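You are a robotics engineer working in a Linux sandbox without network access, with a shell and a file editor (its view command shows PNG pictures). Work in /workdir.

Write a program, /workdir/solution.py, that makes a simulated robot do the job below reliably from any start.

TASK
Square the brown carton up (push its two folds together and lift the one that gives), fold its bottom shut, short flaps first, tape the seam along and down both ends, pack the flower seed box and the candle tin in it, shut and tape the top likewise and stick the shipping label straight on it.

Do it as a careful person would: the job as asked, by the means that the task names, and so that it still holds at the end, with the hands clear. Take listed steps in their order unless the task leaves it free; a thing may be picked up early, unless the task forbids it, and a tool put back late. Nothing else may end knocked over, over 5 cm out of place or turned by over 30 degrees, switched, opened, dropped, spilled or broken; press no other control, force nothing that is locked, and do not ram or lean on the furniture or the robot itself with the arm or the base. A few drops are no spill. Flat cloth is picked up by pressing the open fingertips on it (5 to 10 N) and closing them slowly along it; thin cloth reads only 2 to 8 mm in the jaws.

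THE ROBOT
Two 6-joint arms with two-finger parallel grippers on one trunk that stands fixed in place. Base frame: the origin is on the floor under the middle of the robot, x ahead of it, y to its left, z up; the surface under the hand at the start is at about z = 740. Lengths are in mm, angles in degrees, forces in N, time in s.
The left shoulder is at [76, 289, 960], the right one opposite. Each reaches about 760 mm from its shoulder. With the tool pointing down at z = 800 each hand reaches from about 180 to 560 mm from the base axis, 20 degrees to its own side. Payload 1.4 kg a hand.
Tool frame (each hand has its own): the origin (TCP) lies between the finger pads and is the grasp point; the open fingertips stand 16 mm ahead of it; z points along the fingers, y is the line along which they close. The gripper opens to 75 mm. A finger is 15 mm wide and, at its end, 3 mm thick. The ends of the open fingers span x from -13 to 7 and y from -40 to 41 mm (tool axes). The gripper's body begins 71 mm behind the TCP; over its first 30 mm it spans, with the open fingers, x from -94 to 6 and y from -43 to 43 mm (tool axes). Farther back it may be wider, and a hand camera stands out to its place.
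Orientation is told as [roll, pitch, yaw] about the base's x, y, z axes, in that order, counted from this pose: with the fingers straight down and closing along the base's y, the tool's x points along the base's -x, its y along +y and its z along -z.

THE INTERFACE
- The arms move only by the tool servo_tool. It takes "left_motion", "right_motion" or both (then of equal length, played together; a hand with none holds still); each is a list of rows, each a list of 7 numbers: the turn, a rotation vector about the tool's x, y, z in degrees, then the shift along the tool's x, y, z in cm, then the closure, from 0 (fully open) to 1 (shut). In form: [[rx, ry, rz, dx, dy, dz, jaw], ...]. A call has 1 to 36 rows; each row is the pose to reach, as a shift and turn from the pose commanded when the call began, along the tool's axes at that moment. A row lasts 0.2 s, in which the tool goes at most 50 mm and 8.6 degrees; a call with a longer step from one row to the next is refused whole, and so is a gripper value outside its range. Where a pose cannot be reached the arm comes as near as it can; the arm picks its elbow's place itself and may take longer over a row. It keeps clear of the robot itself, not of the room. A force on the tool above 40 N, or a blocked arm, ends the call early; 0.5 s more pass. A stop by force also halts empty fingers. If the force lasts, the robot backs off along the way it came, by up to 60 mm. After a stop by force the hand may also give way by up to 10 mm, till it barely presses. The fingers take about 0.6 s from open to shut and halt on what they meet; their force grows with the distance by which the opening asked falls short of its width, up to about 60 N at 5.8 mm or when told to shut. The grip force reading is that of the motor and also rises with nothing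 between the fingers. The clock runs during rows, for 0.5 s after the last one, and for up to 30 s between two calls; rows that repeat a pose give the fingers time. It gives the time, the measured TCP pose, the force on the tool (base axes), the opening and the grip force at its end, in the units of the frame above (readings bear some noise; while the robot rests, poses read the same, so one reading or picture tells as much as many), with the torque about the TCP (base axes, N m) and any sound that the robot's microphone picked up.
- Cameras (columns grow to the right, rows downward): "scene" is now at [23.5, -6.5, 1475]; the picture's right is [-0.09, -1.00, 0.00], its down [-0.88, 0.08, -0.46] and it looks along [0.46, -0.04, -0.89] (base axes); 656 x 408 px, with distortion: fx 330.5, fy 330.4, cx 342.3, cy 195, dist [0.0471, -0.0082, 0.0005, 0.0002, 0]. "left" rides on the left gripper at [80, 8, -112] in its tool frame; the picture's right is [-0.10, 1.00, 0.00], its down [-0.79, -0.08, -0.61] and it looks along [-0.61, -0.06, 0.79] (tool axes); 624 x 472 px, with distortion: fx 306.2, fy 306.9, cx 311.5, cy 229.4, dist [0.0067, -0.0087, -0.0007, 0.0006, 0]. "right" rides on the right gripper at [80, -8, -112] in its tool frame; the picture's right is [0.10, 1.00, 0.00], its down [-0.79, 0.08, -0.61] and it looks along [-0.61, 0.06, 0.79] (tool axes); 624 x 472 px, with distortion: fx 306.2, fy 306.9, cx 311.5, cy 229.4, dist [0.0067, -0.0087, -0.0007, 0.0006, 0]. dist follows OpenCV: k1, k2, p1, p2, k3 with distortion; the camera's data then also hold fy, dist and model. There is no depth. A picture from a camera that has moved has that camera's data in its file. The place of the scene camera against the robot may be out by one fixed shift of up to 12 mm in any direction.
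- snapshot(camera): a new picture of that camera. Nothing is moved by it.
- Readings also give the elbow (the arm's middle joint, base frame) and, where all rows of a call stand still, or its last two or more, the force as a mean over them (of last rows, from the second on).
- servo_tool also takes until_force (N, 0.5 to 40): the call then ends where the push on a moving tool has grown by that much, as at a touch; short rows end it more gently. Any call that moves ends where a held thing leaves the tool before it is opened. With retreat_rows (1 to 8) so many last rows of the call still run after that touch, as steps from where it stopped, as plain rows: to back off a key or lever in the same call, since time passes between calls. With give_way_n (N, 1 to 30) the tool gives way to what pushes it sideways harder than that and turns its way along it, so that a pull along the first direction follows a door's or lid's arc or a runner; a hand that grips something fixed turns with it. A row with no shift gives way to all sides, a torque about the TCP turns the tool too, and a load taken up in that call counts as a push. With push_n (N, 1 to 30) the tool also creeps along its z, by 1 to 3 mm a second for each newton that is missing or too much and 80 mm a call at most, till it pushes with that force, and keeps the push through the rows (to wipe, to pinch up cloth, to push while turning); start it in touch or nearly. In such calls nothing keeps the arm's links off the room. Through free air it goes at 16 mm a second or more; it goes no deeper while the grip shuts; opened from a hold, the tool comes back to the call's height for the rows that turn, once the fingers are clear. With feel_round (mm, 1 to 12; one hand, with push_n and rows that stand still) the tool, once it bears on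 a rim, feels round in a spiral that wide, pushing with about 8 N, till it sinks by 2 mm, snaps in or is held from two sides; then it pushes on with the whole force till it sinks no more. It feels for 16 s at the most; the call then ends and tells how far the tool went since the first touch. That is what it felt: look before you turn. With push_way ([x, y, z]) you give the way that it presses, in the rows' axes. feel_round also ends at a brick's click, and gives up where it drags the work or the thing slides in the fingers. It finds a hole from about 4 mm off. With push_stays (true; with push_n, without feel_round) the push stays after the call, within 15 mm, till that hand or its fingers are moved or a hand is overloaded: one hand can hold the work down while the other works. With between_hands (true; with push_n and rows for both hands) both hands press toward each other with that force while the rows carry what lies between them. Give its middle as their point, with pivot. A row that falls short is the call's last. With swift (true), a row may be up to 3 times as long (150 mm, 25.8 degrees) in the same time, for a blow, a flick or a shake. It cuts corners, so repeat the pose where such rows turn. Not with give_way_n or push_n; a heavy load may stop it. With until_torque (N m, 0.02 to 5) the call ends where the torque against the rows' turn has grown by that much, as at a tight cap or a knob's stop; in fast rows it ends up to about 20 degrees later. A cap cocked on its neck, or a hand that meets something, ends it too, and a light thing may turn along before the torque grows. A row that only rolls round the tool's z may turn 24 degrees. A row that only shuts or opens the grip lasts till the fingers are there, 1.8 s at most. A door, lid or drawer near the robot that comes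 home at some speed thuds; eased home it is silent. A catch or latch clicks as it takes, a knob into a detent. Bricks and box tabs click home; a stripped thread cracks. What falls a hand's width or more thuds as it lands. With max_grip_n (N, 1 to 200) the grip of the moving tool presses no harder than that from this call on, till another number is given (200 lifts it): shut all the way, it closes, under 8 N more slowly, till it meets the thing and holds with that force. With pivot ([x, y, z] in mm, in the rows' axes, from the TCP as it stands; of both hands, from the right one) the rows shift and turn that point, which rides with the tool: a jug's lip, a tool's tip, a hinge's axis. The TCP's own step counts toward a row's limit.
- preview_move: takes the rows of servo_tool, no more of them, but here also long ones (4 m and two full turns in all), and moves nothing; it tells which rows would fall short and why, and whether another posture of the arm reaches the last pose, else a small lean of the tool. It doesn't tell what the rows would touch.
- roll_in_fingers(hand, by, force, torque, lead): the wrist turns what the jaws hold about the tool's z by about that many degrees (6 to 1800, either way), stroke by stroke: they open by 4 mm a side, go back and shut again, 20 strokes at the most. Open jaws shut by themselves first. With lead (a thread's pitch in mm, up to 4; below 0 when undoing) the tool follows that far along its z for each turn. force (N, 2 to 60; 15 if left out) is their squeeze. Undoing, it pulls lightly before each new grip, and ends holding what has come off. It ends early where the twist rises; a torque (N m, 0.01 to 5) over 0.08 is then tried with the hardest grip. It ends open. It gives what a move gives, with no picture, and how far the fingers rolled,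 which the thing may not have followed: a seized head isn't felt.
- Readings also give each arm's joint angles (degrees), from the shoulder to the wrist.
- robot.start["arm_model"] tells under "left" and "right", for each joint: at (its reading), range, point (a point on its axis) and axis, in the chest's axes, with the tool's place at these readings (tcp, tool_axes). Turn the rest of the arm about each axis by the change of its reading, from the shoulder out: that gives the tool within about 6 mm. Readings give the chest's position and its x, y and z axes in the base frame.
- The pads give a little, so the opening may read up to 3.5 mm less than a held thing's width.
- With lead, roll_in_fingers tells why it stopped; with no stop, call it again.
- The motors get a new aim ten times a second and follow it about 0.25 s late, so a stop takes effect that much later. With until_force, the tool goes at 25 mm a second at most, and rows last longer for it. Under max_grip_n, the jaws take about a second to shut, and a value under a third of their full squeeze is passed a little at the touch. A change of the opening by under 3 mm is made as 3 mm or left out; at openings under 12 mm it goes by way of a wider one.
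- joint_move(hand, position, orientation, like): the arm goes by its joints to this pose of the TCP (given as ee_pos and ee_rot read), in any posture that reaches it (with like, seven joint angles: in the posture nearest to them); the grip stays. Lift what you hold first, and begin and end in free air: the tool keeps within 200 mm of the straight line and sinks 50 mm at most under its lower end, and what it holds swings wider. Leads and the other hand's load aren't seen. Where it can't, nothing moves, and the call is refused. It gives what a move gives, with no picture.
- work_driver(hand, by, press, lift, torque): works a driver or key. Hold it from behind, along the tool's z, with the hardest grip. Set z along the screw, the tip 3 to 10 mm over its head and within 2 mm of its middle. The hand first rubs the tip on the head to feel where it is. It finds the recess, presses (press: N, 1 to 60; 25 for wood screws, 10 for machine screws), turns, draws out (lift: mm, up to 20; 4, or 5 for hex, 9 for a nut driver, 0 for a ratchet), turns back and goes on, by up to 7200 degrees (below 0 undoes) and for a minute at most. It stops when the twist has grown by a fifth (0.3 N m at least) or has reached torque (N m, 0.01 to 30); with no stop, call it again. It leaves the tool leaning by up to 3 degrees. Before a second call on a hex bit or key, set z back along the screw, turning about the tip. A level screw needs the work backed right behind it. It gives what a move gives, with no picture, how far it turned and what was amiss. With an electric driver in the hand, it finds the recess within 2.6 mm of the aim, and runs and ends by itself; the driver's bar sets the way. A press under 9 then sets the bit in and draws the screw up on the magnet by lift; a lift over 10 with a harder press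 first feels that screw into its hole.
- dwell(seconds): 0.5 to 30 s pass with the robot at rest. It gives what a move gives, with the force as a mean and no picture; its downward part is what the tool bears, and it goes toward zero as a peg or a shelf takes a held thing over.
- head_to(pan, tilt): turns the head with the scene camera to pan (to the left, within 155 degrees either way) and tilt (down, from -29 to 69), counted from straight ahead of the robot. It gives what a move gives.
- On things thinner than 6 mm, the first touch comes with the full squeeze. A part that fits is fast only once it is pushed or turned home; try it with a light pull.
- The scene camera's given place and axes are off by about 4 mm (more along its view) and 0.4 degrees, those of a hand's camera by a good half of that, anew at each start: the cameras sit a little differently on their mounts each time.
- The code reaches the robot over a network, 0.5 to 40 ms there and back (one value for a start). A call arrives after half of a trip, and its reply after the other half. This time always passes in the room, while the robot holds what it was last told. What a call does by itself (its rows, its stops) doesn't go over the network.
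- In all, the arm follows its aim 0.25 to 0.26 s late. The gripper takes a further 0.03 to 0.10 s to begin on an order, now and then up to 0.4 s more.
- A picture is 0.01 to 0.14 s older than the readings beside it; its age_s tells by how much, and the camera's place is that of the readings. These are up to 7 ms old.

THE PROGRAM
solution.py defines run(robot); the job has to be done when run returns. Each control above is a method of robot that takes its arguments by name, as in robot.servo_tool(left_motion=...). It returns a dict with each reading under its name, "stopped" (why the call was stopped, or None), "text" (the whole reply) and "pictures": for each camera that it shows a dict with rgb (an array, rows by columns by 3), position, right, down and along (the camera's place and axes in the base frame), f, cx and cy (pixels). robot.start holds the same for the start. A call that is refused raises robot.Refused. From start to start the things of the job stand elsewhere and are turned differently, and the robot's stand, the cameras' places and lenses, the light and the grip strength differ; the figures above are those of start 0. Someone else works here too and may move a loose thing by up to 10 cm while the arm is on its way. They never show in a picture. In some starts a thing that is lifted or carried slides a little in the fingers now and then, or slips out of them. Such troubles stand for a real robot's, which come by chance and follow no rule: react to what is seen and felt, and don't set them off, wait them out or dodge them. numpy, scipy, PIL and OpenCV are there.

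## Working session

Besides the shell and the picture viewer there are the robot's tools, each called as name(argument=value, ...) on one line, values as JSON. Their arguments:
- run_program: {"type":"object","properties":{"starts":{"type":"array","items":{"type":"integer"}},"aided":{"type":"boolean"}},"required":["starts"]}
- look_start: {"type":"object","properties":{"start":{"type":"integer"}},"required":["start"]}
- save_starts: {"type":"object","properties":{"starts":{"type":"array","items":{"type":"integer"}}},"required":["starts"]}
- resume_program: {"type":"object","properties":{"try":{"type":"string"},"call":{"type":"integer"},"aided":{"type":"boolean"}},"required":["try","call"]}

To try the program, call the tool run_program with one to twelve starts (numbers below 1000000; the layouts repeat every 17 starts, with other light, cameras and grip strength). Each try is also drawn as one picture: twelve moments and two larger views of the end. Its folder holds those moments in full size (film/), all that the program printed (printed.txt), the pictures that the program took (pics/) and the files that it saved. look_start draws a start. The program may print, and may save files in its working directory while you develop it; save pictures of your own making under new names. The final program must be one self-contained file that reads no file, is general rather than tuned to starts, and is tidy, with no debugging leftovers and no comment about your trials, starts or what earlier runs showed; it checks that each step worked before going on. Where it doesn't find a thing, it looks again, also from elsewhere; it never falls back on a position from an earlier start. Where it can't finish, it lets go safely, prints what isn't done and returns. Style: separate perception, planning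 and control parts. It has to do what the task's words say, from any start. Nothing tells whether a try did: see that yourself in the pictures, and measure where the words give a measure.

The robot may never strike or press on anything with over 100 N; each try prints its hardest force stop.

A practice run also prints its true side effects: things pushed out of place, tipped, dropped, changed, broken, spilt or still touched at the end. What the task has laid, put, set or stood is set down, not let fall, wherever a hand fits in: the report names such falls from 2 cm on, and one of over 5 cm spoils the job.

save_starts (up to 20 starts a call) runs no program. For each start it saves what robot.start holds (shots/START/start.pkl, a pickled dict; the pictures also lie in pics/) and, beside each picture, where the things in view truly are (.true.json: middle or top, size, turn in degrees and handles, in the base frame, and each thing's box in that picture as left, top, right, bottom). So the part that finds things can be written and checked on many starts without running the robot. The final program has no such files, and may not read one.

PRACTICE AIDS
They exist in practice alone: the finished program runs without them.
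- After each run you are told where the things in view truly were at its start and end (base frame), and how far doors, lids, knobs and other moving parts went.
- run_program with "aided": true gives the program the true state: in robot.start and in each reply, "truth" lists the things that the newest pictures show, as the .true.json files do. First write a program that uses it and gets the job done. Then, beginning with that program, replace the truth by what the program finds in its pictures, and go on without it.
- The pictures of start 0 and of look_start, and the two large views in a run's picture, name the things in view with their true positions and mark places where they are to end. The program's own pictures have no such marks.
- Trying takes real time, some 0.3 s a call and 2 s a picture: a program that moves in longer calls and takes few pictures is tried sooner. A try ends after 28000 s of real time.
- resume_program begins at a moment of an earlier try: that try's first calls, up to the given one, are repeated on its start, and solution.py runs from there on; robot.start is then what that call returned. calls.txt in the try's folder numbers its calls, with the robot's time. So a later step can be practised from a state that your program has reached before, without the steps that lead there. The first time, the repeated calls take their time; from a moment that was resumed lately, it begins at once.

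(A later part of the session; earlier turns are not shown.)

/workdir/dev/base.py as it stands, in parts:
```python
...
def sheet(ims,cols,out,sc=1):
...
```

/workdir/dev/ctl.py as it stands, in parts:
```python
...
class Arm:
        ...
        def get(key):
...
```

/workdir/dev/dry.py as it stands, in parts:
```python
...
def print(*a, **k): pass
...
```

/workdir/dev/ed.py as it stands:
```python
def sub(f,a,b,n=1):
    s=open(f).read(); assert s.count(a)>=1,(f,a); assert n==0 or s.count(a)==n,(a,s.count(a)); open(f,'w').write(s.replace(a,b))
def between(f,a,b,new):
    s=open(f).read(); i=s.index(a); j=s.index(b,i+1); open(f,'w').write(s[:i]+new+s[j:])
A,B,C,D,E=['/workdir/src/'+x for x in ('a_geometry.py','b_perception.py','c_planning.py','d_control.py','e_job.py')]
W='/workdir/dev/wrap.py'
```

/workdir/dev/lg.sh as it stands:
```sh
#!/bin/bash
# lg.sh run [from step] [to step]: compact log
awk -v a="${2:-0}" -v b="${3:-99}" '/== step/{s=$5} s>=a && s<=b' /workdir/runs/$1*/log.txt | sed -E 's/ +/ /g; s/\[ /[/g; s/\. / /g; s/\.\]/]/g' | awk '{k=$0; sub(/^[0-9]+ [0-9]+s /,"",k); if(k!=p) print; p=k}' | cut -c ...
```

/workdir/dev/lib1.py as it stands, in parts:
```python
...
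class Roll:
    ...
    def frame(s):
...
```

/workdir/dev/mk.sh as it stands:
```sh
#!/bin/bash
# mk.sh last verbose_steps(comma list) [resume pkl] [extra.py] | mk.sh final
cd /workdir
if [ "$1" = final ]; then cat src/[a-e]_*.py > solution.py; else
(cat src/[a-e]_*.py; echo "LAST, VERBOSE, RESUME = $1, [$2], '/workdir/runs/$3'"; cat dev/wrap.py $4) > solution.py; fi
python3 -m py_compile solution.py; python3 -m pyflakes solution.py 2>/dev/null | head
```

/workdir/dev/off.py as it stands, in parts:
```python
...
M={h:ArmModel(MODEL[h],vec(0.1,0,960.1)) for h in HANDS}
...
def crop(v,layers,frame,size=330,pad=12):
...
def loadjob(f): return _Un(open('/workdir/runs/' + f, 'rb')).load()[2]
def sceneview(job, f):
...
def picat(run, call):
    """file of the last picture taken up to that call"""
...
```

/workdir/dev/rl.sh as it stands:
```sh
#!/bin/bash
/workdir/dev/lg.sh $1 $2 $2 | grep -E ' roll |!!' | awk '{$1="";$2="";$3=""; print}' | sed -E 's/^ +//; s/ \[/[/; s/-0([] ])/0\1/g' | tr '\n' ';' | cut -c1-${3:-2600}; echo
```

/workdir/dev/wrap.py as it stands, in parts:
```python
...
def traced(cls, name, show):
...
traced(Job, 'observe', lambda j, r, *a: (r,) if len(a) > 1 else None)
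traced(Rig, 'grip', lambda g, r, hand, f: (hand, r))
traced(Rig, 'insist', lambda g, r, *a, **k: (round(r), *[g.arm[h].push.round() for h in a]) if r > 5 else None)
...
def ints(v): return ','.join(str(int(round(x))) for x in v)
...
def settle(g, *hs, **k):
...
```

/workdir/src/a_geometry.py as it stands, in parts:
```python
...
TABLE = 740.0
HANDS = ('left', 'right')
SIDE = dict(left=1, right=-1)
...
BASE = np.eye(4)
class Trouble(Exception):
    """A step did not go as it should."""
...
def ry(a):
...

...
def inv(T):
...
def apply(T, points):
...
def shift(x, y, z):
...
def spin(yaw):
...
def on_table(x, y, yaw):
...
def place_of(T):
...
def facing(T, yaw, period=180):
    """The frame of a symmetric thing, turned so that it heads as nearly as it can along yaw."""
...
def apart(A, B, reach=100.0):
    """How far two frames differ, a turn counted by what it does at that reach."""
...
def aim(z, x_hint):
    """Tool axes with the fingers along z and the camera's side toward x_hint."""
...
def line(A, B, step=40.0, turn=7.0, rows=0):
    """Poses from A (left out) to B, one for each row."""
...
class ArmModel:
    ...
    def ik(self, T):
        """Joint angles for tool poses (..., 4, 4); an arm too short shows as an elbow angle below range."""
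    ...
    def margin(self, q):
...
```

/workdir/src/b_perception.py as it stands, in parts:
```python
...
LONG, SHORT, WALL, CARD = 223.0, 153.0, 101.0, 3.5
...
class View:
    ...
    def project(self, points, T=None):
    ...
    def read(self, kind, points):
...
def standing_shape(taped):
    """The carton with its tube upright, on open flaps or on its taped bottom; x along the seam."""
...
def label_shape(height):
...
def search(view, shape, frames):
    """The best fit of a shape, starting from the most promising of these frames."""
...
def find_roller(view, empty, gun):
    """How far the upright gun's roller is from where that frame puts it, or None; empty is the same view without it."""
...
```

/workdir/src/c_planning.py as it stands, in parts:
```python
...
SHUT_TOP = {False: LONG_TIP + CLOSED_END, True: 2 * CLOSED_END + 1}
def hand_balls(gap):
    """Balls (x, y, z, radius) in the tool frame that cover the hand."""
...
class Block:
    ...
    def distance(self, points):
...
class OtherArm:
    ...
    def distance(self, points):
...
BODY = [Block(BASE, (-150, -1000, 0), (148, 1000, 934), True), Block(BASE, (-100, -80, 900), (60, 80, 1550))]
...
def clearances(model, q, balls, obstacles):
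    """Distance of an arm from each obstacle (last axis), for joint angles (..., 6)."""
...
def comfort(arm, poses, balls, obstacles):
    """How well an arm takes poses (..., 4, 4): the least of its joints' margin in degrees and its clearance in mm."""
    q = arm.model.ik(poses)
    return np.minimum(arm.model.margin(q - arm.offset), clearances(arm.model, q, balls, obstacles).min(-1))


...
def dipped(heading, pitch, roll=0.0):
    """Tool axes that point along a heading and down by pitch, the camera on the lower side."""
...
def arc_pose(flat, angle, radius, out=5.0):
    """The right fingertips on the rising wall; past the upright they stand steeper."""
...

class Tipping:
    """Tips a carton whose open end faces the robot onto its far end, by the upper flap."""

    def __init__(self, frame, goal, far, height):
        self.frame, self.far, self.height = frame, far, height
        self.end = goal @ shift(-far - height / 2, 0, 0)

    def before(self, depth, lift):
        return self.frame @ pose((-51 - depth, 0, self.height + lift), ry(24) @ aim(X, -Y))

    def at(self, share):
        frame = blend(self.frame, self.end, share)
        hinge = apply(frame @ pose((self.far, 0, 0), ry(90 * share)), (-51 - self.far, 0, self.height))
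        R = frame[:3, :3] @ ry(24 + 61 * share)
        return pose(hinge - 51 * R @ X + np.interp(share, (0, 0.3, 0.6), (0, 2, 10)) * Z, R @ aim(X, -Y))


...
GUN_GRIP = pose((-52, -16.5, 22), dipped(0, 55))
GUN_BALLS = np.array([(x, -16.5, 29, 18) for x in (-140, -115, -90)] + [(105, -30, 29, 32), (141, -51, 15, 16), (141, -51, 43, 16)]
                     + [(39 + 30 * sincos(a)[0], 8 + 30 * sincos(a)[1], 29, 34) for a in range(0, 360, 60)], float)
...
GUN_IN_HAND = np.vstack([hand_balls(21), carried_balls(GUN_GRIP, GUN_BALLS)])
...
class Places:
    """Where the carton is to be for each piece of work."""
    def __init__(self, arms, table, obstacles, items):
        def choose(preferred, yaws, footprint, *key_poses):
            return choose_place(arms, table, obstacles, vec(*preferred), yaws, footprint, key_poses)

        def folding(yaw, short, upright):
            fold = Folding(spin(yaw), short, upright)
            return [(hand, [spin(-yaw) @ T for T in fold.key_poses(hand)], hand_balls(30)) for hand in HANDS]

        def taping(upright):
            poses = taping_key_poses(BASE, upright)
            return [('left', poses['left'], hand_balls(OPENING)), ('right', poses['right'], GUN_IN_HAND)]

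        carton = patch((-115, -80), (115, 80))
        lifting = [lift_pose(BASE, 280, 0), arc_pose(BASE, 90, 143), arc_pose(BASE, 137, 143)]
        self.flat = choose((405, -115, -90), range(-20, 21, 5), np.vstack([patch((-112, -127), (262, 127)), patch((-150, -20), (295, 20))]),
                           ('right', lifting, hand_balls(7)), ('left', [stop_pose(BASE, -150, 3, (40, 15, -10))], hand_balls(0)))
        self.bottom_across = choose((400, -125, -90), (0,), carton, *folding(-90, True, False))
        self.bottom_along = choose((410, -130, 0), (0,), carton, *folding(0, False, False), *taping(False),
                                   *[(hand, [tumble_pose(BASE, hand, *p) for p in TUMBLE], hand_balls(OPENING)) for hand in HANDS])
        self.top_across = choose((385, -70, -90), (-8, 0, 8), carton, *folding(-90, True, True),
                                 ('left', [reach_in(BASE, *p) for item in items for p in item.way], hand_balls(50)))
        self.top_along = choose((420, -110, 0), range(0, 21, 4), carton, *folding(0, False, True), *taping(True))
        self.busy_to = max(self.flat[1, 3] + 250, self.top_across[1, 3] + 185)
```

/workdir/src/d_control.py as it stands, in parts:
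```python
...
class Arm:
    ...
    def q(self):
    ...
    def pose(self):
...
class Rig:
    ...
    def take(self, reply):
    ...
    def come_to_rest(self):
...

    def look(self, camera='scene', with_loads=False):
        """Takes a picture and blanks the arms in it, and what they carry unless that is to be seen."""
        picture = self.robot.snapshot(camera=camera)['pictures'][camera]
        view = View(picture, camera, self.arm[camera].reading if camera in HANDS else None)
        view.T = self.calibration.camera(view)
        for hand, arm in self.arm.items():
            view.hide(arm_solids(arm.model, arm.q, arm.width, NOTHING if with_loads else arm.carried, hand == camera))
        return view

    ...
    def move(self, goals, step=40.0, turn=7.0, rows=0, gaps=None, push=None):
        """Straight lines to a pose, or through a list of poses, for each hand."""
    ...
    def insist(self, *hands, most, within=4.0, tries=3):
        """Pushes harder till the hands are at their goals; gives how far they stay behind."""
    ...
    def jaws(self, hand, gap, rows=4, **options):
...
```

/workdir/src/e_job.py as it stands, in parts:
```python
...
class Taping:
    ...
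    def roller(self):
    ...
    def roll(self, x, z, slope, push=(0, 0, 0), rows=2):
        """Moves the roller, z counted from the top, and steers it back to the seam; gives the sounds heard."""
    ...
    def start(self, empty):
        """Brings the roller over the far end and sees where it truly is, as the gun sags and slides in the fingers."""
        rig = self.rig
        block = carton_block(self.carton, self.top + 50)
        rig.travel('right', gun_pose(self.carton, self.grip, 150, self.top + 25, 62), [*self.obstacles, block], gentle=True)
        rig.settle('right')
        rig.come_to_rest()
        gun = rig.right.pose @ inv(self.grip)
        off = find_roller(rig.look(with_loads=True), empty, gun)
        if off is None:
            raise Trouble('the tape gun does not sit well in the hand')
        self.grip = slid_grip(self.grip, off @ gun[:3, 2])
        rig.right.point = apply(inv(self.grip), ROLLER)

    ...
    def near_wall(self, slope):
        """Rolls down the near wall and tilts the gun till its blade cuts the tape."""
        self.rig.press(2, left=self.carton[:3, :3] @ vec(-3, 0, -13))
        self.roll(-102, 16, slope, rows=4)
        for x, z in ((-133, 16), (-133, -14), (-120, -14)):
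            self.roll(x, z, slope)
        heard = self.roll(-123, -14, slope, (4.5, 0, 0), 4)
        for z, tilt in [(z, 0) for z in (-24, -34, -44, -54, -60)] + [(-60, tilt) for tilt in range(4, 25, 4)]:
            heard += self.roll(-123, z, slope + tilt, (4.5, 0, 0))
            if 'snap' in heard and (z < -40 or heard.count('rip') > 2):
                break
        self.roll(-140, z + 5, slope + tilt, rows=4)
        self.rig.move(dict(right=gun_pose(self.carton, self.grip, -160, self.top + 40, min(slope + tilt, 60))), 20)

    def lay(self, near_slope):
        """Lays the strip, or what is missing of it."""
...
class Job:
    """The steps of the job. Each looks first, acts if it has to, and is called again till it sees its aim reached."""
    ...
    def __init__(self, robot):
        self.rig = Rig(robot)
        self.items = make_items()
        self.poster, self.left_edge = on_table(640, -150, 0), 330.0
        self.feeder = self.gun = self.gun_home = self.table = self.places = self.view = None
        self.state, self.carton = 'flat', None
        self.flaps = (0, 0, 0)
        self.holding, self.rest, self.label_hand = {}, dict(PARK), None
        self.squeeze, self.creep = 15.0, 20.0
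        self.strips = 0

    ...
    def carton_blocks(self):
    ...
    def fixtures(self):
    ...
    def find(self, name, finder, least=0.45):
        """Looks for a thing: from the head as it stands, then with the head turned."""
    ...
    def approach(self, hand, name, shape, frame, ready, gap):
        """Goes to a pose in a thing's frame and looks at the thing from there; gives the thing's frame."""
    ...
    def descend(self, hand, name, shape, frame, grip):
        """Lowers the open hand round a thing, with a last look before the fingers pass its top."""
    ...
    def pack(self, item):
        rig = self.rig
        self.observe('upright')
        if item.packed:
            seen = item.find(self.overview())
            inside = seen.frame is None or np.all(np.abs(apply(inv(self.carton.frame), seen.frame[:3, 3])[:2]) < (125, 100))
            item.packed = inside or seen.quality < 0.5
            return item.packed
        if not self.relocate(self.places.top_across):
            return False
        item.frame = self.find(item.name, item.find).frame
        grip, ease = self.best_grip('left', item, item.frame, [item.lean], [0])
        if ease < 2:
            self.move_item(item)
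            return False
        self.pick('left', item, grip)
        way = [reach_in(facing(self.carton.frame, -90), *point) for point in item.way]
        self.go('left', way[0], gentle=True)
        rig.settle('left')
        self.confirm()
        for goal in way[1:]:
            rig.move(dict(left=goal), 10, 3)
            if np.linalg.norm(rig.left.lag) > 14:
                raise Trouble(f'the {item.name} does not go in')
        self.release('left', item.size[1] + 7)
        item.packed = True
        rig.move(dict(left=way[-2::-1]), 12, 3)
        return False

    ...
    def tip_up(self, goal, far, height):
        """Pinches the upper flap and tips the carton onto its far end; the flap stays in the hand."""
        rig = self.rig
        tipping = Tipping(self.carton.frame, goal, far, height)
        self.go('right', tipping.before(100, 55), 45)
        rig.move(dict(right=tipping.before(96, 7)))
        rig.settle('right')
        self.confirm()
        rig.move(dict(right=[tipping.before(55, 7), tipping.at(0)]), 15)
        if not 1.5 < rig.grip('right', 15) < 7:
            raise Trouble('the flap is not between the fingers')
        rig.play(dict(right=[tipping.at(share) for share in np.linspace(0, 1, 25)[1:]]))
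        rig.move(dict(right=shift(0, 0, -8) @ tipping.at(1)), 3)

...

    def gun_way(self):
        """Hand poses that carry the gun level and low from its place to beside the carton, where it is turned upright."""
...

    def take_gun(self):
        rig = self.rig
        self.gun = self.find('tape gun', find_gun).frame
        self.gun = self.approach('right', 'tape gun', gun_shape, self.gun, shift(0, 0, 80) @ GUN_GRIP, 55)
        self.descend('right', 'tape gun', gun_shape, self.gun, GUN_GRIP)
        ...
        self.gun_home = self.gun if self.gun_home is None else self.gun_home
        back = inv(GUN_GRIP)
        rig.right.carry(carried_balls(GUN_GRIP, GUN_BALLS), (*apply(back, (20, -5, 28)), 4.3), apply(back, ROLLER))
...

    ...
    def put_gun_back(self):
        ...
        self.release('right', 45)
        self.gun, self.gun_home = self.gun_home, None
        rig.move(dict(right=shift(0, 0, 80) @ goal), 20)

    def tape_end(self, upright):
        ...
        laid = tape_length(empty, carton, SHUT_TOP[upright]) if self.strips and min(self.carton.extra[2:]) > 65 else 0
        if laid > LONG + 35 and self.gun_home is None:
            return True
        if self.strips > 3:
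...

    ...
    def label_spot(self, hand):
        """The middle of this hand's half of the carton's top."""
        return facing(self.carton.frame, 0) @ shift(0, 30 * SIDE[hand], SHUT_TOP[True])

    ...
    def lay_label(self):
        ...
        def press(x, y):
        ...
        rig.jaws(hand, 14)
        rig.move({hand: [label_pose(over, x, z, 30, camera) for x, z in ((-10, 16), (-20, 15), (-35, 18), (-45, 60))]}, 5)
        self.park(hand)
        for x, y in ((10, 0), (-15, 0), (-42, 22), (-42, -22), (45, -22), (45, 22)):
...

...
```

```bash
cd /workdir; dev/lg.sh 072_start19 10 10 | head -10; dev/lg.sh 072_start30 2 2 | tail -1; dev/lg.sh 072_start30 8 8 | head -8; dev/lg.sh 072_start21 10 10 | grep -E "tape len|roller off|!!"; dev/rl.sh 072_start21 10; dev/lg.sh 072_start17 12 12 | grep -v pic | cut -c1-100; grep -h -E "SHORT|STOP|HEARD" runs/072_start{17,21,23}/log.txt | cut -c1-150; grep -h TOUCH runs/072*/log.txt | cut -d' ' -f5- | tr -s ' ' | paste - - 
```

```text
384 490s == step 10 tape the bottom
384 490s find carton [420.8 -129.4 1 ] [90 80 58 62] q0.88
384 490s find tape gun [553.7 -643.5 30.7] [] q0.73
393 500s refit q0.75 d25
402 505s refit q0.72 d8
402 505s approach right tape gun [566.3 -654.2 30.7]
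406 507s settle ('right', '530,-695,796', 'lag', '47,-50,33', '-47,80,25,69,56,-78')
406 507s !! trouble: the right hand is held up by something
413 514s pic BB=53 FB=53 RB=88 w=89 c[420, -53, 866] y-179 t90
413 514s find carton [420.4 -129.5 0.8] [90 81 57 60] q0.88
49 60s plan_places [[365, -135, -85], [400, -125, -90], [420, -140, 0], [385, -70, -90], [430, -160, 8]]
253 335s == step 8 stand it bottom up
253 335s find carton [355.5 -162.9 -0.9] [93] q0.96
253 335s observe lying
254 335s SHORT right hand would fall short: row 30, 31 (row 30: the arm would meet the robot's body; short by 4.0 mm and 1.0 degrees; no clear posture reaches the last pose from here; i
255 335s SHORT right hand would fall short: row 32 (row 32: the arm would meet the robot's body; short by 6.0 mm and 3.0 degrees; no clear posture reaches the last pose from here; it do
256 335s SHORT right hand would fall short: row 30 (row 30: the arm would meet the robot's body; short by 5.0 mm and 1.0 degrees; no clear posture reaches the last pose from here; it do
257 335s SHORT right hand would fall short: row 30, 31 (row 30: the arm would meet the robot's body; short by 4.0 mm and 1.0 degrees; no clear posture reaches the last pose from here; i
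258 335s SHORT right hand would fall short: row 32 (row 32: the arm would meet the robot's body; short by 6.0 mm and 3.0 degrees; no clear posture reaches the last pose from here; it do
474 579s roller off [-2.7 -6.2 -1.5]
606 675s tape length 27
644 708s roller off [-0.2 6.3 -1.5]
718 773s tape length 67
122 -52[130 0 -45];125 -52[123 2 -45];125 -42[122 0 -38];125 -32[121 -1 -28] r;125 -22[121 -1 -18];125 -12[121 0 -8];127 -10[125 -2 -5];127 16[126 0 23];102 16[99 2 21];102 9[100 -1 12];102 9[99 -1 10] r;90 9[80 -1 10];78 9[68 1 9] r;66 9[56 0 9];56 9[53 -2 9] r;44 9[31 1 9] r;32 9[18 0 8] r;20 9[7 1 8];8 9[-6 1 8] r;-4 9[-15 0 8];-16 9[-27 1 7] r;-28 9[-39 0 7] r;-40 9[-51 0 7];-52 9[-63 0 7] r;-64 9[-76 -1 6] r;-76 9[-88 1 6];-88 9[-98 0 6] r;-100 9[-113 -1 4];-102 16[-105 0 24];-133 16[-134 1 24];-133 -14[-134 0 -7];-120 -14[-125 1 -14];-123 -14[-94 -9 17] r;-123 -24[-86 -8 16];-123 -34[-86 0 8];-123 -44[-82 2 6] s;-140 -39[-135 13 -19];-76 16[-77 1 20];-76 9[-76 0 12];-76 9[-79 -1 7] r;-88 9[-96 2 7] r;-100 9[-110 0 5];-102 16[-104 0 20];-133 16[-133 -1 16];-133 -14[-135 1 -11];-120 -14[-125 1 -20];-123 -14[-122 -2 -12] r;-123 -24[-122 1 -19];-123 -34[-122 1 -28] r;-123 -44[-122 1 -38];-123 -54[-122 2 -46] r;-123 -60[-122 0 -51];-123 -60[-123 -1 -58];-123 -60[-121 -1 -55] s;-140 -55[-139 -1 -49];

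663 750s == step 12 pack the flower seed box
663 750s find carton [383.8 -71 -90.8] [92 1 1 -0] q0.91
663 750s find flower seed box [360.2 229.9 179.9] [] q0.80 true [361 219 180]
663 750s best_grip left flower seed box 15.3
672 759s refit q0.83 d10
672 759s approach left flower seed box [359.1 220.3 179.5]
677 761s refit q0.83 d3
683 767s grip left 41.3
694 779s refit q0.80 d1
696 781s !! trouble: the flower seed box does not go in
717 802s find carton [383.6 -71.1 -90.9] [92 1 1 -1] q0.90
717 802s find flower seed box [357.4 251.3 0.1] [] q0.80 true [358 240 -180]
717 802s best_grip left flower seed box 15.3
724 807s refit q0.83 d9
724 807s approach left flower seed box [356.6 242.9 0.2]
729 809s refit q0.81 d2
735 816s grip left 41.3
746 828s refit q0.83 d1
761 844s find carton [383.5 -70.8 -90.8] [92 1 1 -4] q0.76
1106 1140s HEARD snap, rip
1187 1225s SHORT left hand would fall short: row 17, 18, 19 (row 17: the arm would meet the other arm; short by 5.0 mm and 0.0 degrees; no clear postu
1190 1230s SHORT left hand would fall short: row 1, 2 (row 1: the arm would meet the other arm; short by 20.0 mm and 0.0 degrees; another posture of t
168 222s SHORT right hand would fall short: row 13, 14, 15, 16, 17, 18, 19, 20, 21 (row 13: the arm would meet the robot's body; short by 7.0 mm and 8
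1141 1174s HEARD snap, rip
1216 1257s SHORT left hand would fall short: row 19 (row 19: the arm would meet the other arm; short by 4.0 mm and 0.0 degrees; no clear posture reach
34 50s SHORT right hand would fall short: row 12, 13, 14, 15, 16, 17, 18, 19 (row 12: the arm would meet the robot's body; short by 10.0 mm and 9.0 de
35 50s SHORT right hand would fall short: row 12, 13, 14, 15, 16, 17, 18, 19 (row 12: the arm would meet the robot's body; short by 10.0 mm and 9.0 de
120 190s SHORT right hand would fall short: row 35, 36 (row 35: joint 6 at its end (1 is at the shoulder); short by 2.0 mm and 138.0 degrees; another 
121 190s SHORT right hand would fall short: row 35, 36 (row 35: joint 6 at its end (1 is at the shoulder); short by 2.0 mm and 138.0 degrees; another 
122 190s SHORT right hand would fall short: row 35, 36 (row 35: joint 6 at its end (1 is at the shoulder); short by 2.0 mm and 138.0 degrees; another 
1067 1148s SHORT left hand would fall short: row 19 (row 19: the arm would meet the other arm; short by 4.0 mm and 0.0 degrees; no clear posture reach
[-2.2 0.8 -1.9] [-1.4 1.2 6.4]	[-3.2 -2.4 2. ] [0.4 1.8 7.2]
[ 4.7 -0.4 1.3] [-0.8 -0.8 6.7]	[ 4.4 -3.3 2.5] [-0.7 0.8 7.7]
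[-1.8 1.4 -3.2] [-2.3 0.9 5.2]	[-3.4 0.1 -2.6] [-0.7 4. 6.4]
[0.2 1.5 1.3] [ 2.1 -4.2 10.5]	[-2.9 -4.6 1.9] [ 3.6 -1.6 11.4]
[-2.1 2.2 0.2] [ 1. -2.1 10. ]	[ 4.3 -0.3 0.6] [ 1.2 1.6 10.6]
```

```bash
cd /workdir; cat dev/dry.py | head -60; cat > tmp/t.py <<'E'
exec(open('dev/off.py').read())
L=pickle.load(open('tmp/lay.pkl','rb'))
for k in range(17):
    t=L[k].get('green tape gun') if k!=2 else dict(centre=[566,-654],yaw=30.7)
    if not t: print(k,None); continue
    G=on_table(*t['centre'][:2],t['yaw']); print(k,place_of(G),M['right'].ik(G@GUN_GRIP).round(),M['right'].ik(shift(0,0,34)@G@GUN_GRIP).round())
E
python3 tmp/t.py; sed -n 393,407p runs/072_start19/calls.txt | tr '\n' ';'
```

```text
"""dry.py lib.py 'code': kinematic dry run, prints joint margins"""
import sys
for f in ('kin','model','cam','per','plan','ctl','dbg'): exec(open(f'/workdir/dev/{f}.py').read())
exec(open('/workdir/dev/' + sys.argv[1]).read())
class Fake:
    def __init__(s):
        s.T = dict(left=P(320, 200, 960), right=P(300, -300, 960)); s.start = s.reply(); s.start.update({'arm_model': MODEL, 'chest position': [0.1, 0, 960.1]})
    def reply(s):
        d = dict(time_s=0, stopped=None, text='')
        for h, T in s.T.items(): d.update({h + '_ee_pos': T[:3, 3], h + '_ee_rot': to_rpy(T[:3, :3]), h + '_force': np.zeros(3), h + '_wrist_torque': np.zeros(3), h + '_grip_width': 5, h + '_grip_force': 0})
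        return d
    def servo_tool(s, **k):
        for h in HANDS:
            if h + '_motion' in k:
                r = np.array(k[h + '_motion'][-1]); s.T[h] = s.T[h] @ pose(r[3:6] * 10, rotv(r[:3]))
        return s.reply()
    def __getattr__(s, n): return lambda **k: s.reply()
g = Rig(Fake())
WORST = {}
play = g.play
def logged(paths, *a, **k):
    for h, p in paths.items():
        q = g.arm[h].model.ik(np.array(p)); m = g.arm[h].model.margin(q)
        if m.min() < WORST.get(h, (99,))[0]: WORST[h] = (m.min(), q[m.argmin()].round(), np.array(p)[m.argmin()][:3, 3].round())
    return play(paths, *a, **k)
g.play = logged
g.settle = lambda *a, **k: None
real_print = print
def print(*a, **k): pass
def snap(*a, **k): pass
def tips(*a, **k): pass
def show(tag=''):
    real_print(tag, *[f'{h[0]} {w[0]:.0f} q{w[1]} at{w[2]}' for h, w in WORST.items()]); WORST.clear()
exec(sys.argv[2])
393 500.5 s snapshot;394 500.7 s preview_move;395 502.4 s servo_tool;396 502.4 s preview_move;397 503.2 s servo_tool;398 503.2 s preview_move;399 504.0 s servo_tool;400 504.0 s preview_move;401 504.8 s servo_tool;402 504.8 s snapshot;403 505.0 s preview_move;404 506.5 s servo_tool;405 506.5 s preview_move;406 507.3 s servo_tool;407 507.3 s preview_move;Traceback (most recent call last):
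  File "/workdir/tmp/t.py", line 4, in <module>
    t=L[k].get('green tape gun') if k!=2 else dict(centre=[566,-654],yaw=30.7)
      ^^^^^^^^
AttributeError: 'list' object has no attribute 'get'
```

```bash
cd /workdir; cat > tmp/t.py <<'E'
exec(open('dev/off.py').read())
j=loadjob('072_start19/state10.pkl'); a=j.rig.right; print(a.offset)
for p in ((566,-654,30.7),(519,-593,9),(486,-664,-12),(601,-560,0)):
    G=on_table(*p)
    for pitch in (55,40):
      g=pose((-52,-16.5,22),dipped(0,pitch)); print(p,pitch,[ (a.model.ik(shift(0,0,z)@G@g)-a.offset).round() for z in (0,34,80)])
E
python3 tmp/t.py; grep settle runs/072_start19/log.txt; cat > dev/x_once.py <<'E'
def attempt(self, step):
    for _ in range(4):
        if step(): return True
Job.attempt = attempt
E
dev/mk.sh 11 10 072_start19/state10.pkl dev/x_once.py
```

```text
[ 0.2 -0.2  1.2  4.2  0.1  2.9]
(566, -654, 30.7) 55 [array([-47.,  94.,  -3.,  75.,  56., -78.]), array([-47.,  91.,  -5.,  80.,  56., -78.]), array([-47.,  89.,  -8.,  86.,  56., -78.])]
(566, -654, 30.7) 40 [array([-51.,  94.,   1.,  69.,  41., -80.]), array([-51.,  91.,   1.,  73.,  41., -80.]), array([-51.,  88.,  -2.,  80.,  41., -80.])]
(519, -593, 9) 55 [array([-45.,  51.,  85.,  16.,  62., -51.]), array([-45.,  47.,  84.,  22.,  62., -51.]), array([-45.,  42.,  80.,  30.,  62., -51.])]
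(519, -593, 9) 40 [array([-49.,  48.,  97.,  -3.,  50., -48.]), array([-49.,  44.,  97.,   2.,  50., -48.]), array([-49.,  38.,  94.,  10.,  50., -48.])]
(486, -664, -12) 55 [array([-51.,  49.,  89.,   8.,  69., -36.]), array([-51.,  45.,  88.,  13.,  69., -36.]), array([-51.,  40.,  84.,  21.,  69., -36.])]
(486, -664, -12) 40 [array([-54.,  46., 104., -17.,  59., -33.]), array([-54.,  41., 104., -11.,  59., -33.]), array([-54.,  35., 101.,  -3.,  59., -33.])]
(601, -560, 0) 55 [array([-34.,  55.,  77.,  12.,  71., -32.]), array([-34.,  51.,  76.,  17.,  71., -32.]), array([-34.,  47.,  72.,  25.,  71., -32.])]
(601, -560, 0) 40 [array([-37.,  51.,  95., -15.,  63., -29.]), array([-37.,  46.,  95.,  -9.,  63., -29.]), array([-37.,  40.,  92.,  -2.,  63., -29.])]
406 507s settle ('right', '530,-695,796', 'lag', '47,-50,33', '-47,80,25,69,56,-78')
433 528s settle ('right', '532,-694,796', 'lag', '51,-51,34', '-47,79,27,68,56,-78')
456 547s settle ('right', '531,-694,796', 'lag', '46,-48,34', '-47,81,23,70,55,-78')
479 566s settle ('right', '533,-697,796', 'lag', '51,-54,34', '-47,80,25,69,55,-78')
508 588s settle ('right', '530,-696,796', 'lag', '48,-49,33', '-47,80,25,68,56,-78')
```

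resume_program(try="072_start19", call=384, aided=true)

```text
start 19: the program ran to its end; ended at 506 s after 23 calls; force stops 0; side effects: none; picture: runs/073_start19/film.png
truly, at the start (base frame, mm): brown carton middle [465.0, -229.0, 742.0], turned -93.0 degrees; flower seed box middle [363.0, 52.0, 760.0], turned -86.0 degrees; brown carton inside top [421.0, -227.0, 818.0], turned -93.0 degrees; candle tin middle [465.0, 140.0, 761.0], turned -118.0 degrees; shipping label middle [617.0, 58.0, 815.0], turned -114.0 degrees; brown carton left bottom flap middle [382.0, -190.0, 748.0], turned to 0.0 degrees (shut 90.0, open 0.0); brown carton front bottom flap middle [377.0, -225.0, 742.0], turned to 0.0 degrees (shut 90.0, open 0.0); brown carton left wall middle [467.0, -194.0, 748.0], turned to 2.0 degrees (shut 90.0, open 0.0); brown carton back bottom flap middle [370.0, -375.0, 751.0], turned to 0.0 degrees (shut 90.0, open 0.0); spare tape roll middle [435.0, 255.0, 764.0], turned -90.0 degrees; brown carton back wall middle [459.0, -379.0, 751.0], turned to 178.0 degrees (shut 90.0, open 0.0); brown carton left top flap middle [552.0, -198.0, 748.0], turned to 0.0 degrees (shut 90.0, open 0.0); brown carton front top flap middle [554.0, -233.0, 742.0], turned to 0.0 degrees (shut 90.0, open 0.0); brown carton back top flap middle [548.0, -383.0, 751.0], turned to 0.0 degrees (shut 90.0, open 0.0); label feeder middle [641.0, 48.0, 777.0], turned -114.0 degrees
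truly, at the end (base frame, mm): brown carton middle [420.0, -53.0, 866.0], turned -179.0 degrees; flower seed box middle [323.0, 219.0, 760.0], turned -1.0 degrees; brown carton inside top [422.0, -130.0, 911.0], turned -179.0 degrees; candle tin middle [465.0, 140.0, 761.0], turned -118.0 degrees; shipping label middle [617.0, 58.0, 815.0], turned -114.0 degrees; green tape gun middle [556.0, -643.0, 769.0], turned 29.0 degrees; spare tape roll middle [435.0, 255.0, 764.0], turned -90.0 degrees; packed parcel middle [845.0, -800.0, 785.0], turned -88.0 degrees; packed parcel middle [850.0, -795.0, 875.0], turned -95.0 degrees; brown carton back top flap middle [422.0, -206.0, 778.0], turned to 0.6 degrees (shut 90.0, open 0.0); brown carton front bottom flap middle [421.0, -83.0, 940.0], turned to 52.9 degrees (shut 90.0, open 0.0); brown carton back wall middle [422.0, -206.0, 866.0], turned to 91.0 degrees (shut 90.0, open 0.0)
truly, parts that move: brown carton left bottom flap turns from 90 (shut) to 0 (open) degrees: 0 at the start, 0 to 146.7 on the way, 89 at the end; brown carton front bottom flap turns from 90 (shut) to 0 (open) degrees: 0 at the start, -0.8 to 90.3 on the way, 52.9 at the end; brown carton left wall turns from 90 (shut) to 0 (open) degrees: 2 at the start, 2 to 135 on the way, 89 at the end; brown carton back bottom flap turns from 90 (shut) to 0 (open) degrees: 0 at the start, -10.3 to 90.3 on the way, 52.9 at the end; brown carton back wall turns from 90 (shut) to 0 (open) degrees: 178 at the start, 45 to 178 on the way, 91 at the end; brown carton left top flap turns from 90 (shut) to 0 (open) degrees: 0 at the start, 0 to 3.4 on the way, 1.3 at the end; brown carton front top flap turns from 90 (shut) to 0 (open) degrees: 0 at the start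, 0 to 5.2 on the way, 0.9 at the end; brown carton back top flap turns from 90 (shut) to 0 (open) degrees: 0 at the start, -0.2 to 0.8 on the way, 0.6 at the end
[10:384]                                     ~~~~~~~~~~~~~^^^^^^^
  File "solution.py", line 2102, in tape_end
    self.take_gun()
    ~~~~~~~~~~~~~^^
  File "solution.py", line 2064, in take_gun
    self.descend('right', 'tape gun', gun_shape, self.gun, GUN_GRIP)
    ~~~~~~~~~~~~^^^^^^^^^^^^^^^^^^^^^^^^^^^^^^^^^^^^^^^^^^^^^^^^^^^^
  File "solution.py", line 1722, in descend
    rig.settle(hand, tries=1)
    ~~~~~~~~~~^^^^^^^^^^^^^^^
  File "solution.py", line 2351, in settle
    try: _settle(g, *hs, **k)
         ~~~~~~~^^^^^^^^^^^^^
  File "solution.py", line 1453, in settle
    raise Trouble(f'the {arm.name} hand is held up by something')
<run_path>.Trouble: the right hand is held up by something
```

```bash
cd /workdir; dev/lg.sh 073 10 10 | head -24
```

```text
384 490s == step 10 tape the bottom
385 490s pic BB=53 FB=53 RB=88 w=89 c[420, -53, 866] y-179 t90
385 490s find carton [420.6 -129.5 0.9] [90 80 56 61] q0.88
385 490s find tape gun [553.5 -644.1 30.9] [] q0.73
387 496s play R 502,-659,829 lag -1,3,-6 F 2,-1,-1 |
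389 497s play R 501,-655,821 lag 0,-1,3 F 2,-1,0 |
391 498s play R 502,-657,826 lag -1,1,-3 F 0,0,0 |
393 499s play R 500,-654,818 lag 1,-2,6 F 1,-2,0 |
394 499s refit q0.75 d24
396 501s play R 498,-651,812 lag 4,-2,7 F 3,-2,0 |
398 502s play R 503,-654,825 lag -1,2,-6 F 3,-3,0 |
400 502s play R 501,-650,815 lag 0,-2,3 F -1,1,0 |
402 503s play R 502,-654,823 lag 0,1,-5 F -1,0,0 |
403 503s refit q0.73 d6
403 503s approach right tape gun [568.9 -653.3 30.3]
405 505s play R 493,-644,752 lag 46,-45,32 F 0,1,2 |
407 506s play R 492,-642,751 lag 47,-48,33 F -1,-3,8 |
407 506s settle ('right', '532,-694,796', 'lag', '47,-48,33', '-47,80,24,68,56,-77')
407 506s !! ~~~~~~~~~~~~~^^^^^^^
 File "solution.py", line 2102, in tape_end
 self.take_gun()
 ~~~~~~~~~~~~~^^
 File "solution.py", line 2064, in take_gun
 self.descend('right', 'tape gun', gun_shape, self.gun, GUN_GRIP)
```

```bash
cd /workdir; cat > tmp/t.py <<'E'
exec(open('dev/off.py').read())
ims=[]
for r in ('072_start17','072_start21','072_start23'):
    j=loadjob(r+'/state17.pkl'); v=sceneview(j,picat(r,9999)); K=facing(j.carton.frame,0)
    g=np.stack(np.broadcast_arrays(np.arange(140,-170,-.7)[:,None],np.arange(110,-110,-.7)[None],SHUT_TOP[True]),-1)
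    px=v.project(apply(K,g)).astype(np.float32); ims.append(cv2.remap(v.rgb,px[...,0],px[...,1],cv2.INTER_CUBIC))
    s=search(v,label_shape(SHUT_TOP[True]),[K@shift(0,30,0)]); print(place_of(inv(K)@s.frame),s.quality)
r='072_start17'; j=loadjob(r+'/state13.pkl'); v=sceneview(j,picat(r,694)); ims.append(crop(v,standing_shape(True)(),j.carton.frame,440,50))
sheet(ims,4,'tmp/a.png',0.8)
E
python3 tmp/t.py
```

```text
[-2.6 39.7  0.4] 0.8844259955405335
[ 8.4 31.  -0.1] 0.9536859490776091
[-1.8 33.2  0.6] 0.9377588888917969
```

View /workdir/tmp/a.png

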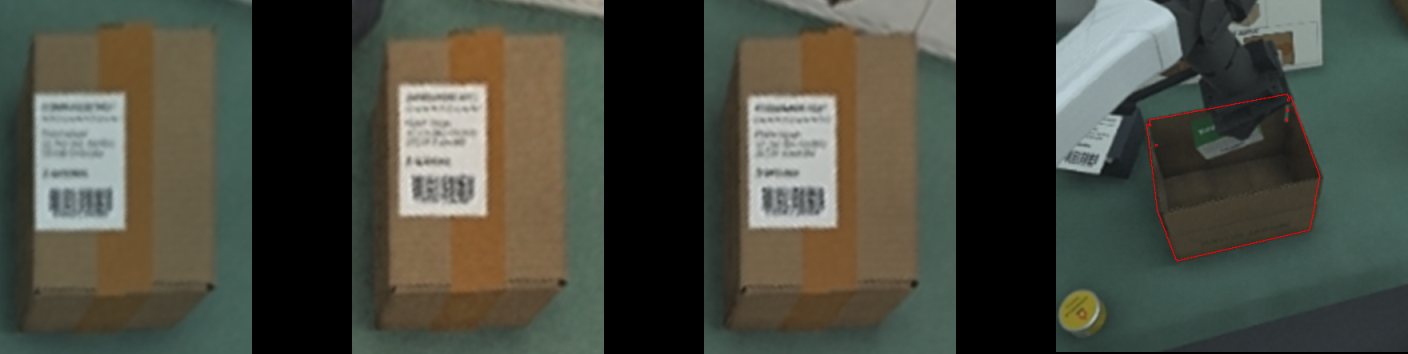

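```bash
cd /workdir; python3 - <<'E'
exec(open('dev/ed.py').read())
sub(D,'''        picture = self.robot.snapshot''','''        if camera in HANDS or with_loads:
            self.come_to_rest()
        picture = self.robot.snapshot''')
sub(E,"        rig.come_to_rest()\n        gun = rig.right.pose @ inv(self.grip)\n        off = find_roller(rig.look(with_loads=True), empty, gun)","        view = rig.look(with_loads=True)\n        gun = rig.right.pose @ inv(self.grip)\n        off = find_roller(view, empty, gun)")
sub(E,"                rig.come_to_rest()\n","")
sub(C,'''    return np.minimum(arm.model.margin(q - arm.offset), clearances(arm.model, q, balls, obstacles).min(-1))
''','''    unstretched = (q[..., 2] - 15) / 3
    return np.min([arm.model.margin(q - arm.offset), unstretched, clearances(arm.model, q, balls, obstacles).min(-1)], 0)
''')
sub(C,"arc_pose(BASE, 137, 143)]","arc_pose(BASE, 137, 143), flap_ready(spin(90), SHORT, 7)]")
sub(C,'''    def before(self, depth, lift):
        return self.frame @ pose((-51 - depth, 0, self.height + lift), ry(24) @ aim(X, -Y))

''','')
sub(C,'''class Tipping:''','''def flap_ready(frame, height, lift, depth=96.0):
    """The right hand before the upper flap of a carton whose open end faces the robot."""
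    return frame @ pose((-51 - depth, 0, height + lift), ry(24) @ aim(X, -Y))


class Tipping:''')
sub(E,"tipping.before(100, 55)","flap_ready(tipping.frame, height, 55)")
sub(E,"tipping.before(96, 7)","flap_ready(tipping.frame, height, 7)")
sub(E,"tipping.before(55, 7)","flap_ready(tipping.frame, height, 7, 55)")
sub(E,'''        self.roll(-102, 16, slope, rows=4)
        for x, z in ((-133, 16), (-133, -14), (-120, -14)):
            self.roll(x, z, slope)
        heard = self.roll(-123, -14, slope, (4.5, 0, 0), 4)
        for z, tilt in [(z, 0) for z in (-24, -34, -44, -54, -60)]''','''        self.bias[2] = np.clip(self.roller()[2] - self.top - 7.5, -8, 8)
        self.roll(-102, 16, slope, rows=4)
        for x, z in ((-133, 16), (-133, -17), (-120, -17)):
            self.roll(x, z, slope)
        heard = self.roll(-123, -18, slope, (4.5, 0, 0), 4)
        for z, tilt in [(z, 0) for z in (-26, -35, -44, -53, -60)]''')
sub(E,"shift(0, 30 * SIDE[hand], SHUT_TOP[True])","shift(0, 25 * SIDE[hand], SHUT_TOP[True])")
sub(E,'''((-10, 16), (-20, 15), (-35, 18), (-45, 60))]}, 5)
''','''((-10, 16), (-20, 15), (-35, 18))]}, 5)
        rig.move({hand: shift(-10, 60 * SIDE[hand], 35) @ rig.arm[hand].goal}, 12)
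''')
sub(E,'''            if np.linalg.norm(rig.left.lag) > 14:
''','''            if rig.held_up('left', 14):
''')
sub(D,'''    def look(self''','''    def held_up(self, hand, by):
        """Tells whether a hand stays that far from its goal, also when it has stopped swinging."""
        if np.linalg.norm(self.arm[hand].lag) > by:
            self.come_to_rest()
        return np.linalg.norm(self.arm[hand].lag) > by

    def look(self''')
sub(W,"traced(Rig, 'grip'","traced(Rig, 'held_up', lambda g, r, hand, by: (ints(g.arm[hand].lag),))\ntraced(Rig, 'grip'")
between(E,'    def gun_way(self):','        self.gun = self.approach(','''    def gun_stop(self):
        """The place beside the carton where the gun is turned upright and level again."""
        return on_table(390, self.carton.frame[1, 3] - 250, 0)

    def gun_ease(self, frames):
        return comfort(self.rig.right, shift(0, 0, 35) @ np.array(frames) @ GUN_GRIP, GUN_IN_HAND, [*self.tall, *self.carton_blocks(), *BODY])

    def gun_way(self):
        """Hand poses that carry the gun level and low from its place toward the carton."""
        frames = np.array([self.gun_home, *line(self.gun_home, self.gun_stop(), 12, 2)])
        ease = self.gun_ease(frames)
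        return list(shift(0, 0, 35) @ frames[:1 + np.argmax(np.r_[ease[1:] < min(ease[0], 6) - 1, True])] @ GUN_GRIP)

    def handy_near(self, gun):
        """The frame next to this one in which the gun is easiest to take."""
        steps = np.array(list(product((-18, 0, 18), (-18, 0, 18), range(-16, 17, 8))), float)
        frames = [on_table(*(place_of(gun) + step)) for step in steps]
        return frames[np.argmax(np.minimum(self.gun_ease(frames), 14) - 0.1 * np.linalg.norm(steps, axis=1))]

    def drag_gun(self, goal):
        """Drags the gun by its handle toward a frame, as far as one grip allows."""
        rig = self.rig
        frames = np.array([shift(0, 0, 80) @ self.gun, self.gun, *line(self.gun, goal, 8, 3)])
        ease = {hand: comfort(arm, frames @ HANDLE_GRIPS[:, None], hand_balls(55), [*self.tall, *self.carton_blocks(), *BODY])
                for hand, arm in rig.arm.items()}
        least = {hand: np.minimum.accumulate(ease[hand].clip(max=14), 1) for hand in HANDS}
        hand, i = max(product(HANDS[::-1], range(len(HANDLE_GRIPS))), key=lambda c: least[c[0]][c[1]].clip(min=0).sum())
        grip, way = HANDLE_GRIPS[i], frames[2:][least[hand][i, 2:] > 2]
        if not len(way):
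            raise Trouble('the tape gun is out of reach')
        self.grip_gun(hand, grip)
        rig.move({hand: way[-1] @ grip}, 8, 3)
        rig.insist(hand, most=8)
        rig.press(2, **{hand: 0 * Z})
        rig.jaws(hand, 55)
        rig.move({hand: shift(0, 0, 80) @ way[-1] @ grip}, 20)

    def fetch_gun(self):
        """Tells whether the gun lies so that it can be taken for taping; if not, drags it nearer."""
        self.gun = self.find('tape gun', find_gun).frame
        if self.gun_home is None:
            self.gun_home = self.handy_near(self.gun)
        if self.gun_ease(self.gun) > min(self.gun_ease(self.gun_home) - 5, 7):
            return True
        self.drag_gun(self.gun_home)
        return False

    def grip_gun(self, hand, grip):
        rig = self.rig
''')
between(E,"        self.gun = self.approach('right'","        back = inv(GUN_GRIP)",'''        self.gun = self.approach(hand, 'tape gun', gun_shape, self.gun, shift(0, 0, 80) @ grip, 55)
        self.descend(hand, 'tape gun', gun_shape, self.gun, grip)
        rig.settle(hand, tries=1)
        if not 12 < rig.grip(hand, 200) < 28:
            raise Trouble('the tape gun is not between the fingers')

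    def take_gun(self):
        rig = self.rig
        self.grip_gun('right', GUN_GRIP)
        self.holding['right'] = None, GUN_GRIP
''')
sub(E,"self.gun, self.gun_home = self.gun_home, None","self.gun = self.gun_home")
sub(E,'''        if laid > LONG + 35 and self.gun_home is None:
''','''        if not self.fetch_gun():
            return False
        if laid > LONG + 35 and apart(self.gun, self.gun_home) < 25:
''')
sub(C,"GUN_BALLS = np","HANDLE_GRIPS = np.array([pose((x, -16.5, 24), dipped(0, pitch)) for x in (-60, -95, -130) for pitch in (55, 70, 40, 85)]\n                        + [pose((-115, -16.5, 24), dipped(180, pitch)) for pitch in (70, 85)])\nGUN_BALLS = np")
E
cat > tmp/t.py <<'E'
exec(open('dev/off.py').read())
for r in ('072_start17','072_start19','072_start21','072_start23','072_start30'):
    j=loadjob(r+'/state3.pkl'); P=Places(j.rig.arm,j.table,j.fixtures(),j.items)
    print(r,[place_of(getattr(P,k)).round().astype(int).tolist() for k in ('flat','bottom_across','bottom_along','top_across','top_along')],place_of(j.poster).round(),place_of(j.gun).round(),j.gun_ease(j.gun).round(),place_of(j.handy_near(j.gun)).round(),j.gun_ease(j.handy_near(j.gun)).round())
E
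python3 tmp/t.py
```

```text
072_start17 [[455, -95, -80], [400, -125, -90], [420, -130, 0], [385, -60, -90], [420, -110, 12]] [678. -80.  -2.] [ 356. -530.   17.] 12.0 [ 356. -530.   25.] 23.0
072_start19 [[445, -115, -100], [400, -125, -90], [420, -130, 0], [385, -60, -90], [420, -110, 12]] [ 676. -230.    4.] [ 553. -644.   31.] -8.0 [ 535. -644.   31.] -2.0
072_start21 [[435, -105, -100], [400, -125, -90], [420, -130, 0], [385, -70, -90], [420, -110, 12]] [ 658. -282.    2.] [ 464. -521.    5.] 33.0 [ 464. -521.    5.] 33.0
072_start23 [[445, -155, -110], [400, -125, -90], [420, -130, 0], [365, -70, -90], [420, -110, 12]] [ 628. -120.   -2.] [ 500. -525.   10.] -60.0 [ 482. -507.   -6.] -30.0
072_start30 [[445, -75, -100], [400, -125, -90], [420, -140, 0], [385, -70, -90], [430, -160, 8]] [ 664. -480.   -2.] [ 483. -668.  -12.] 23.0 [ 483. -668.  -12.] 23.0
```

```bash
cd /workdir; cat > tmp/t.py <<'E'
exec(open('dev/off.py').read())
ims=[]
for r in ('072_start17','072_start19','072_start21','072_start23','072_start30','071_start18'):
    j=loadjob(r+'/state3.pkl'); v=sceneview(j,picat(r,6))
    g=np.stack(np.broadcast_arrays(np.arange(1050,100,-3.5)[:,None],np.arange(550,-950,-3.5)[None],TABLE),-1)
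    px=v.project(g).astype(np.float32); im=cv2.remap(v.rgb,px[...,0],px[...,1],cv2.INTER_CUBIC)
    for b in j.tall: im[np.abs(b.distance(g+10*Z))<2]=(255,0,0)
    ims.append(im)
sheet(ims,3,'tmp/a.png')
a=j.rig.right
for yaw in (-15,0,15): print([[int(c) for c in clearances(a.model,a.model.ik(flap_ready(on_table(x,-130,yaw),153,7)),hand_balls(45),BODY)] for x in (356,380,400,420,440)])
E
python3 tmp/t.py
```

```text
[[-34, -32], [-21, -14], [-10, 0], [-8, 13], [6, 26]]
[[-36, -36], [-22, -18], [-21, 0], [-10, 19], [-4, 36]]
[[-42, 39], [-33, 45], [-22, 52], [-10, 62], [-5, 75]]
```

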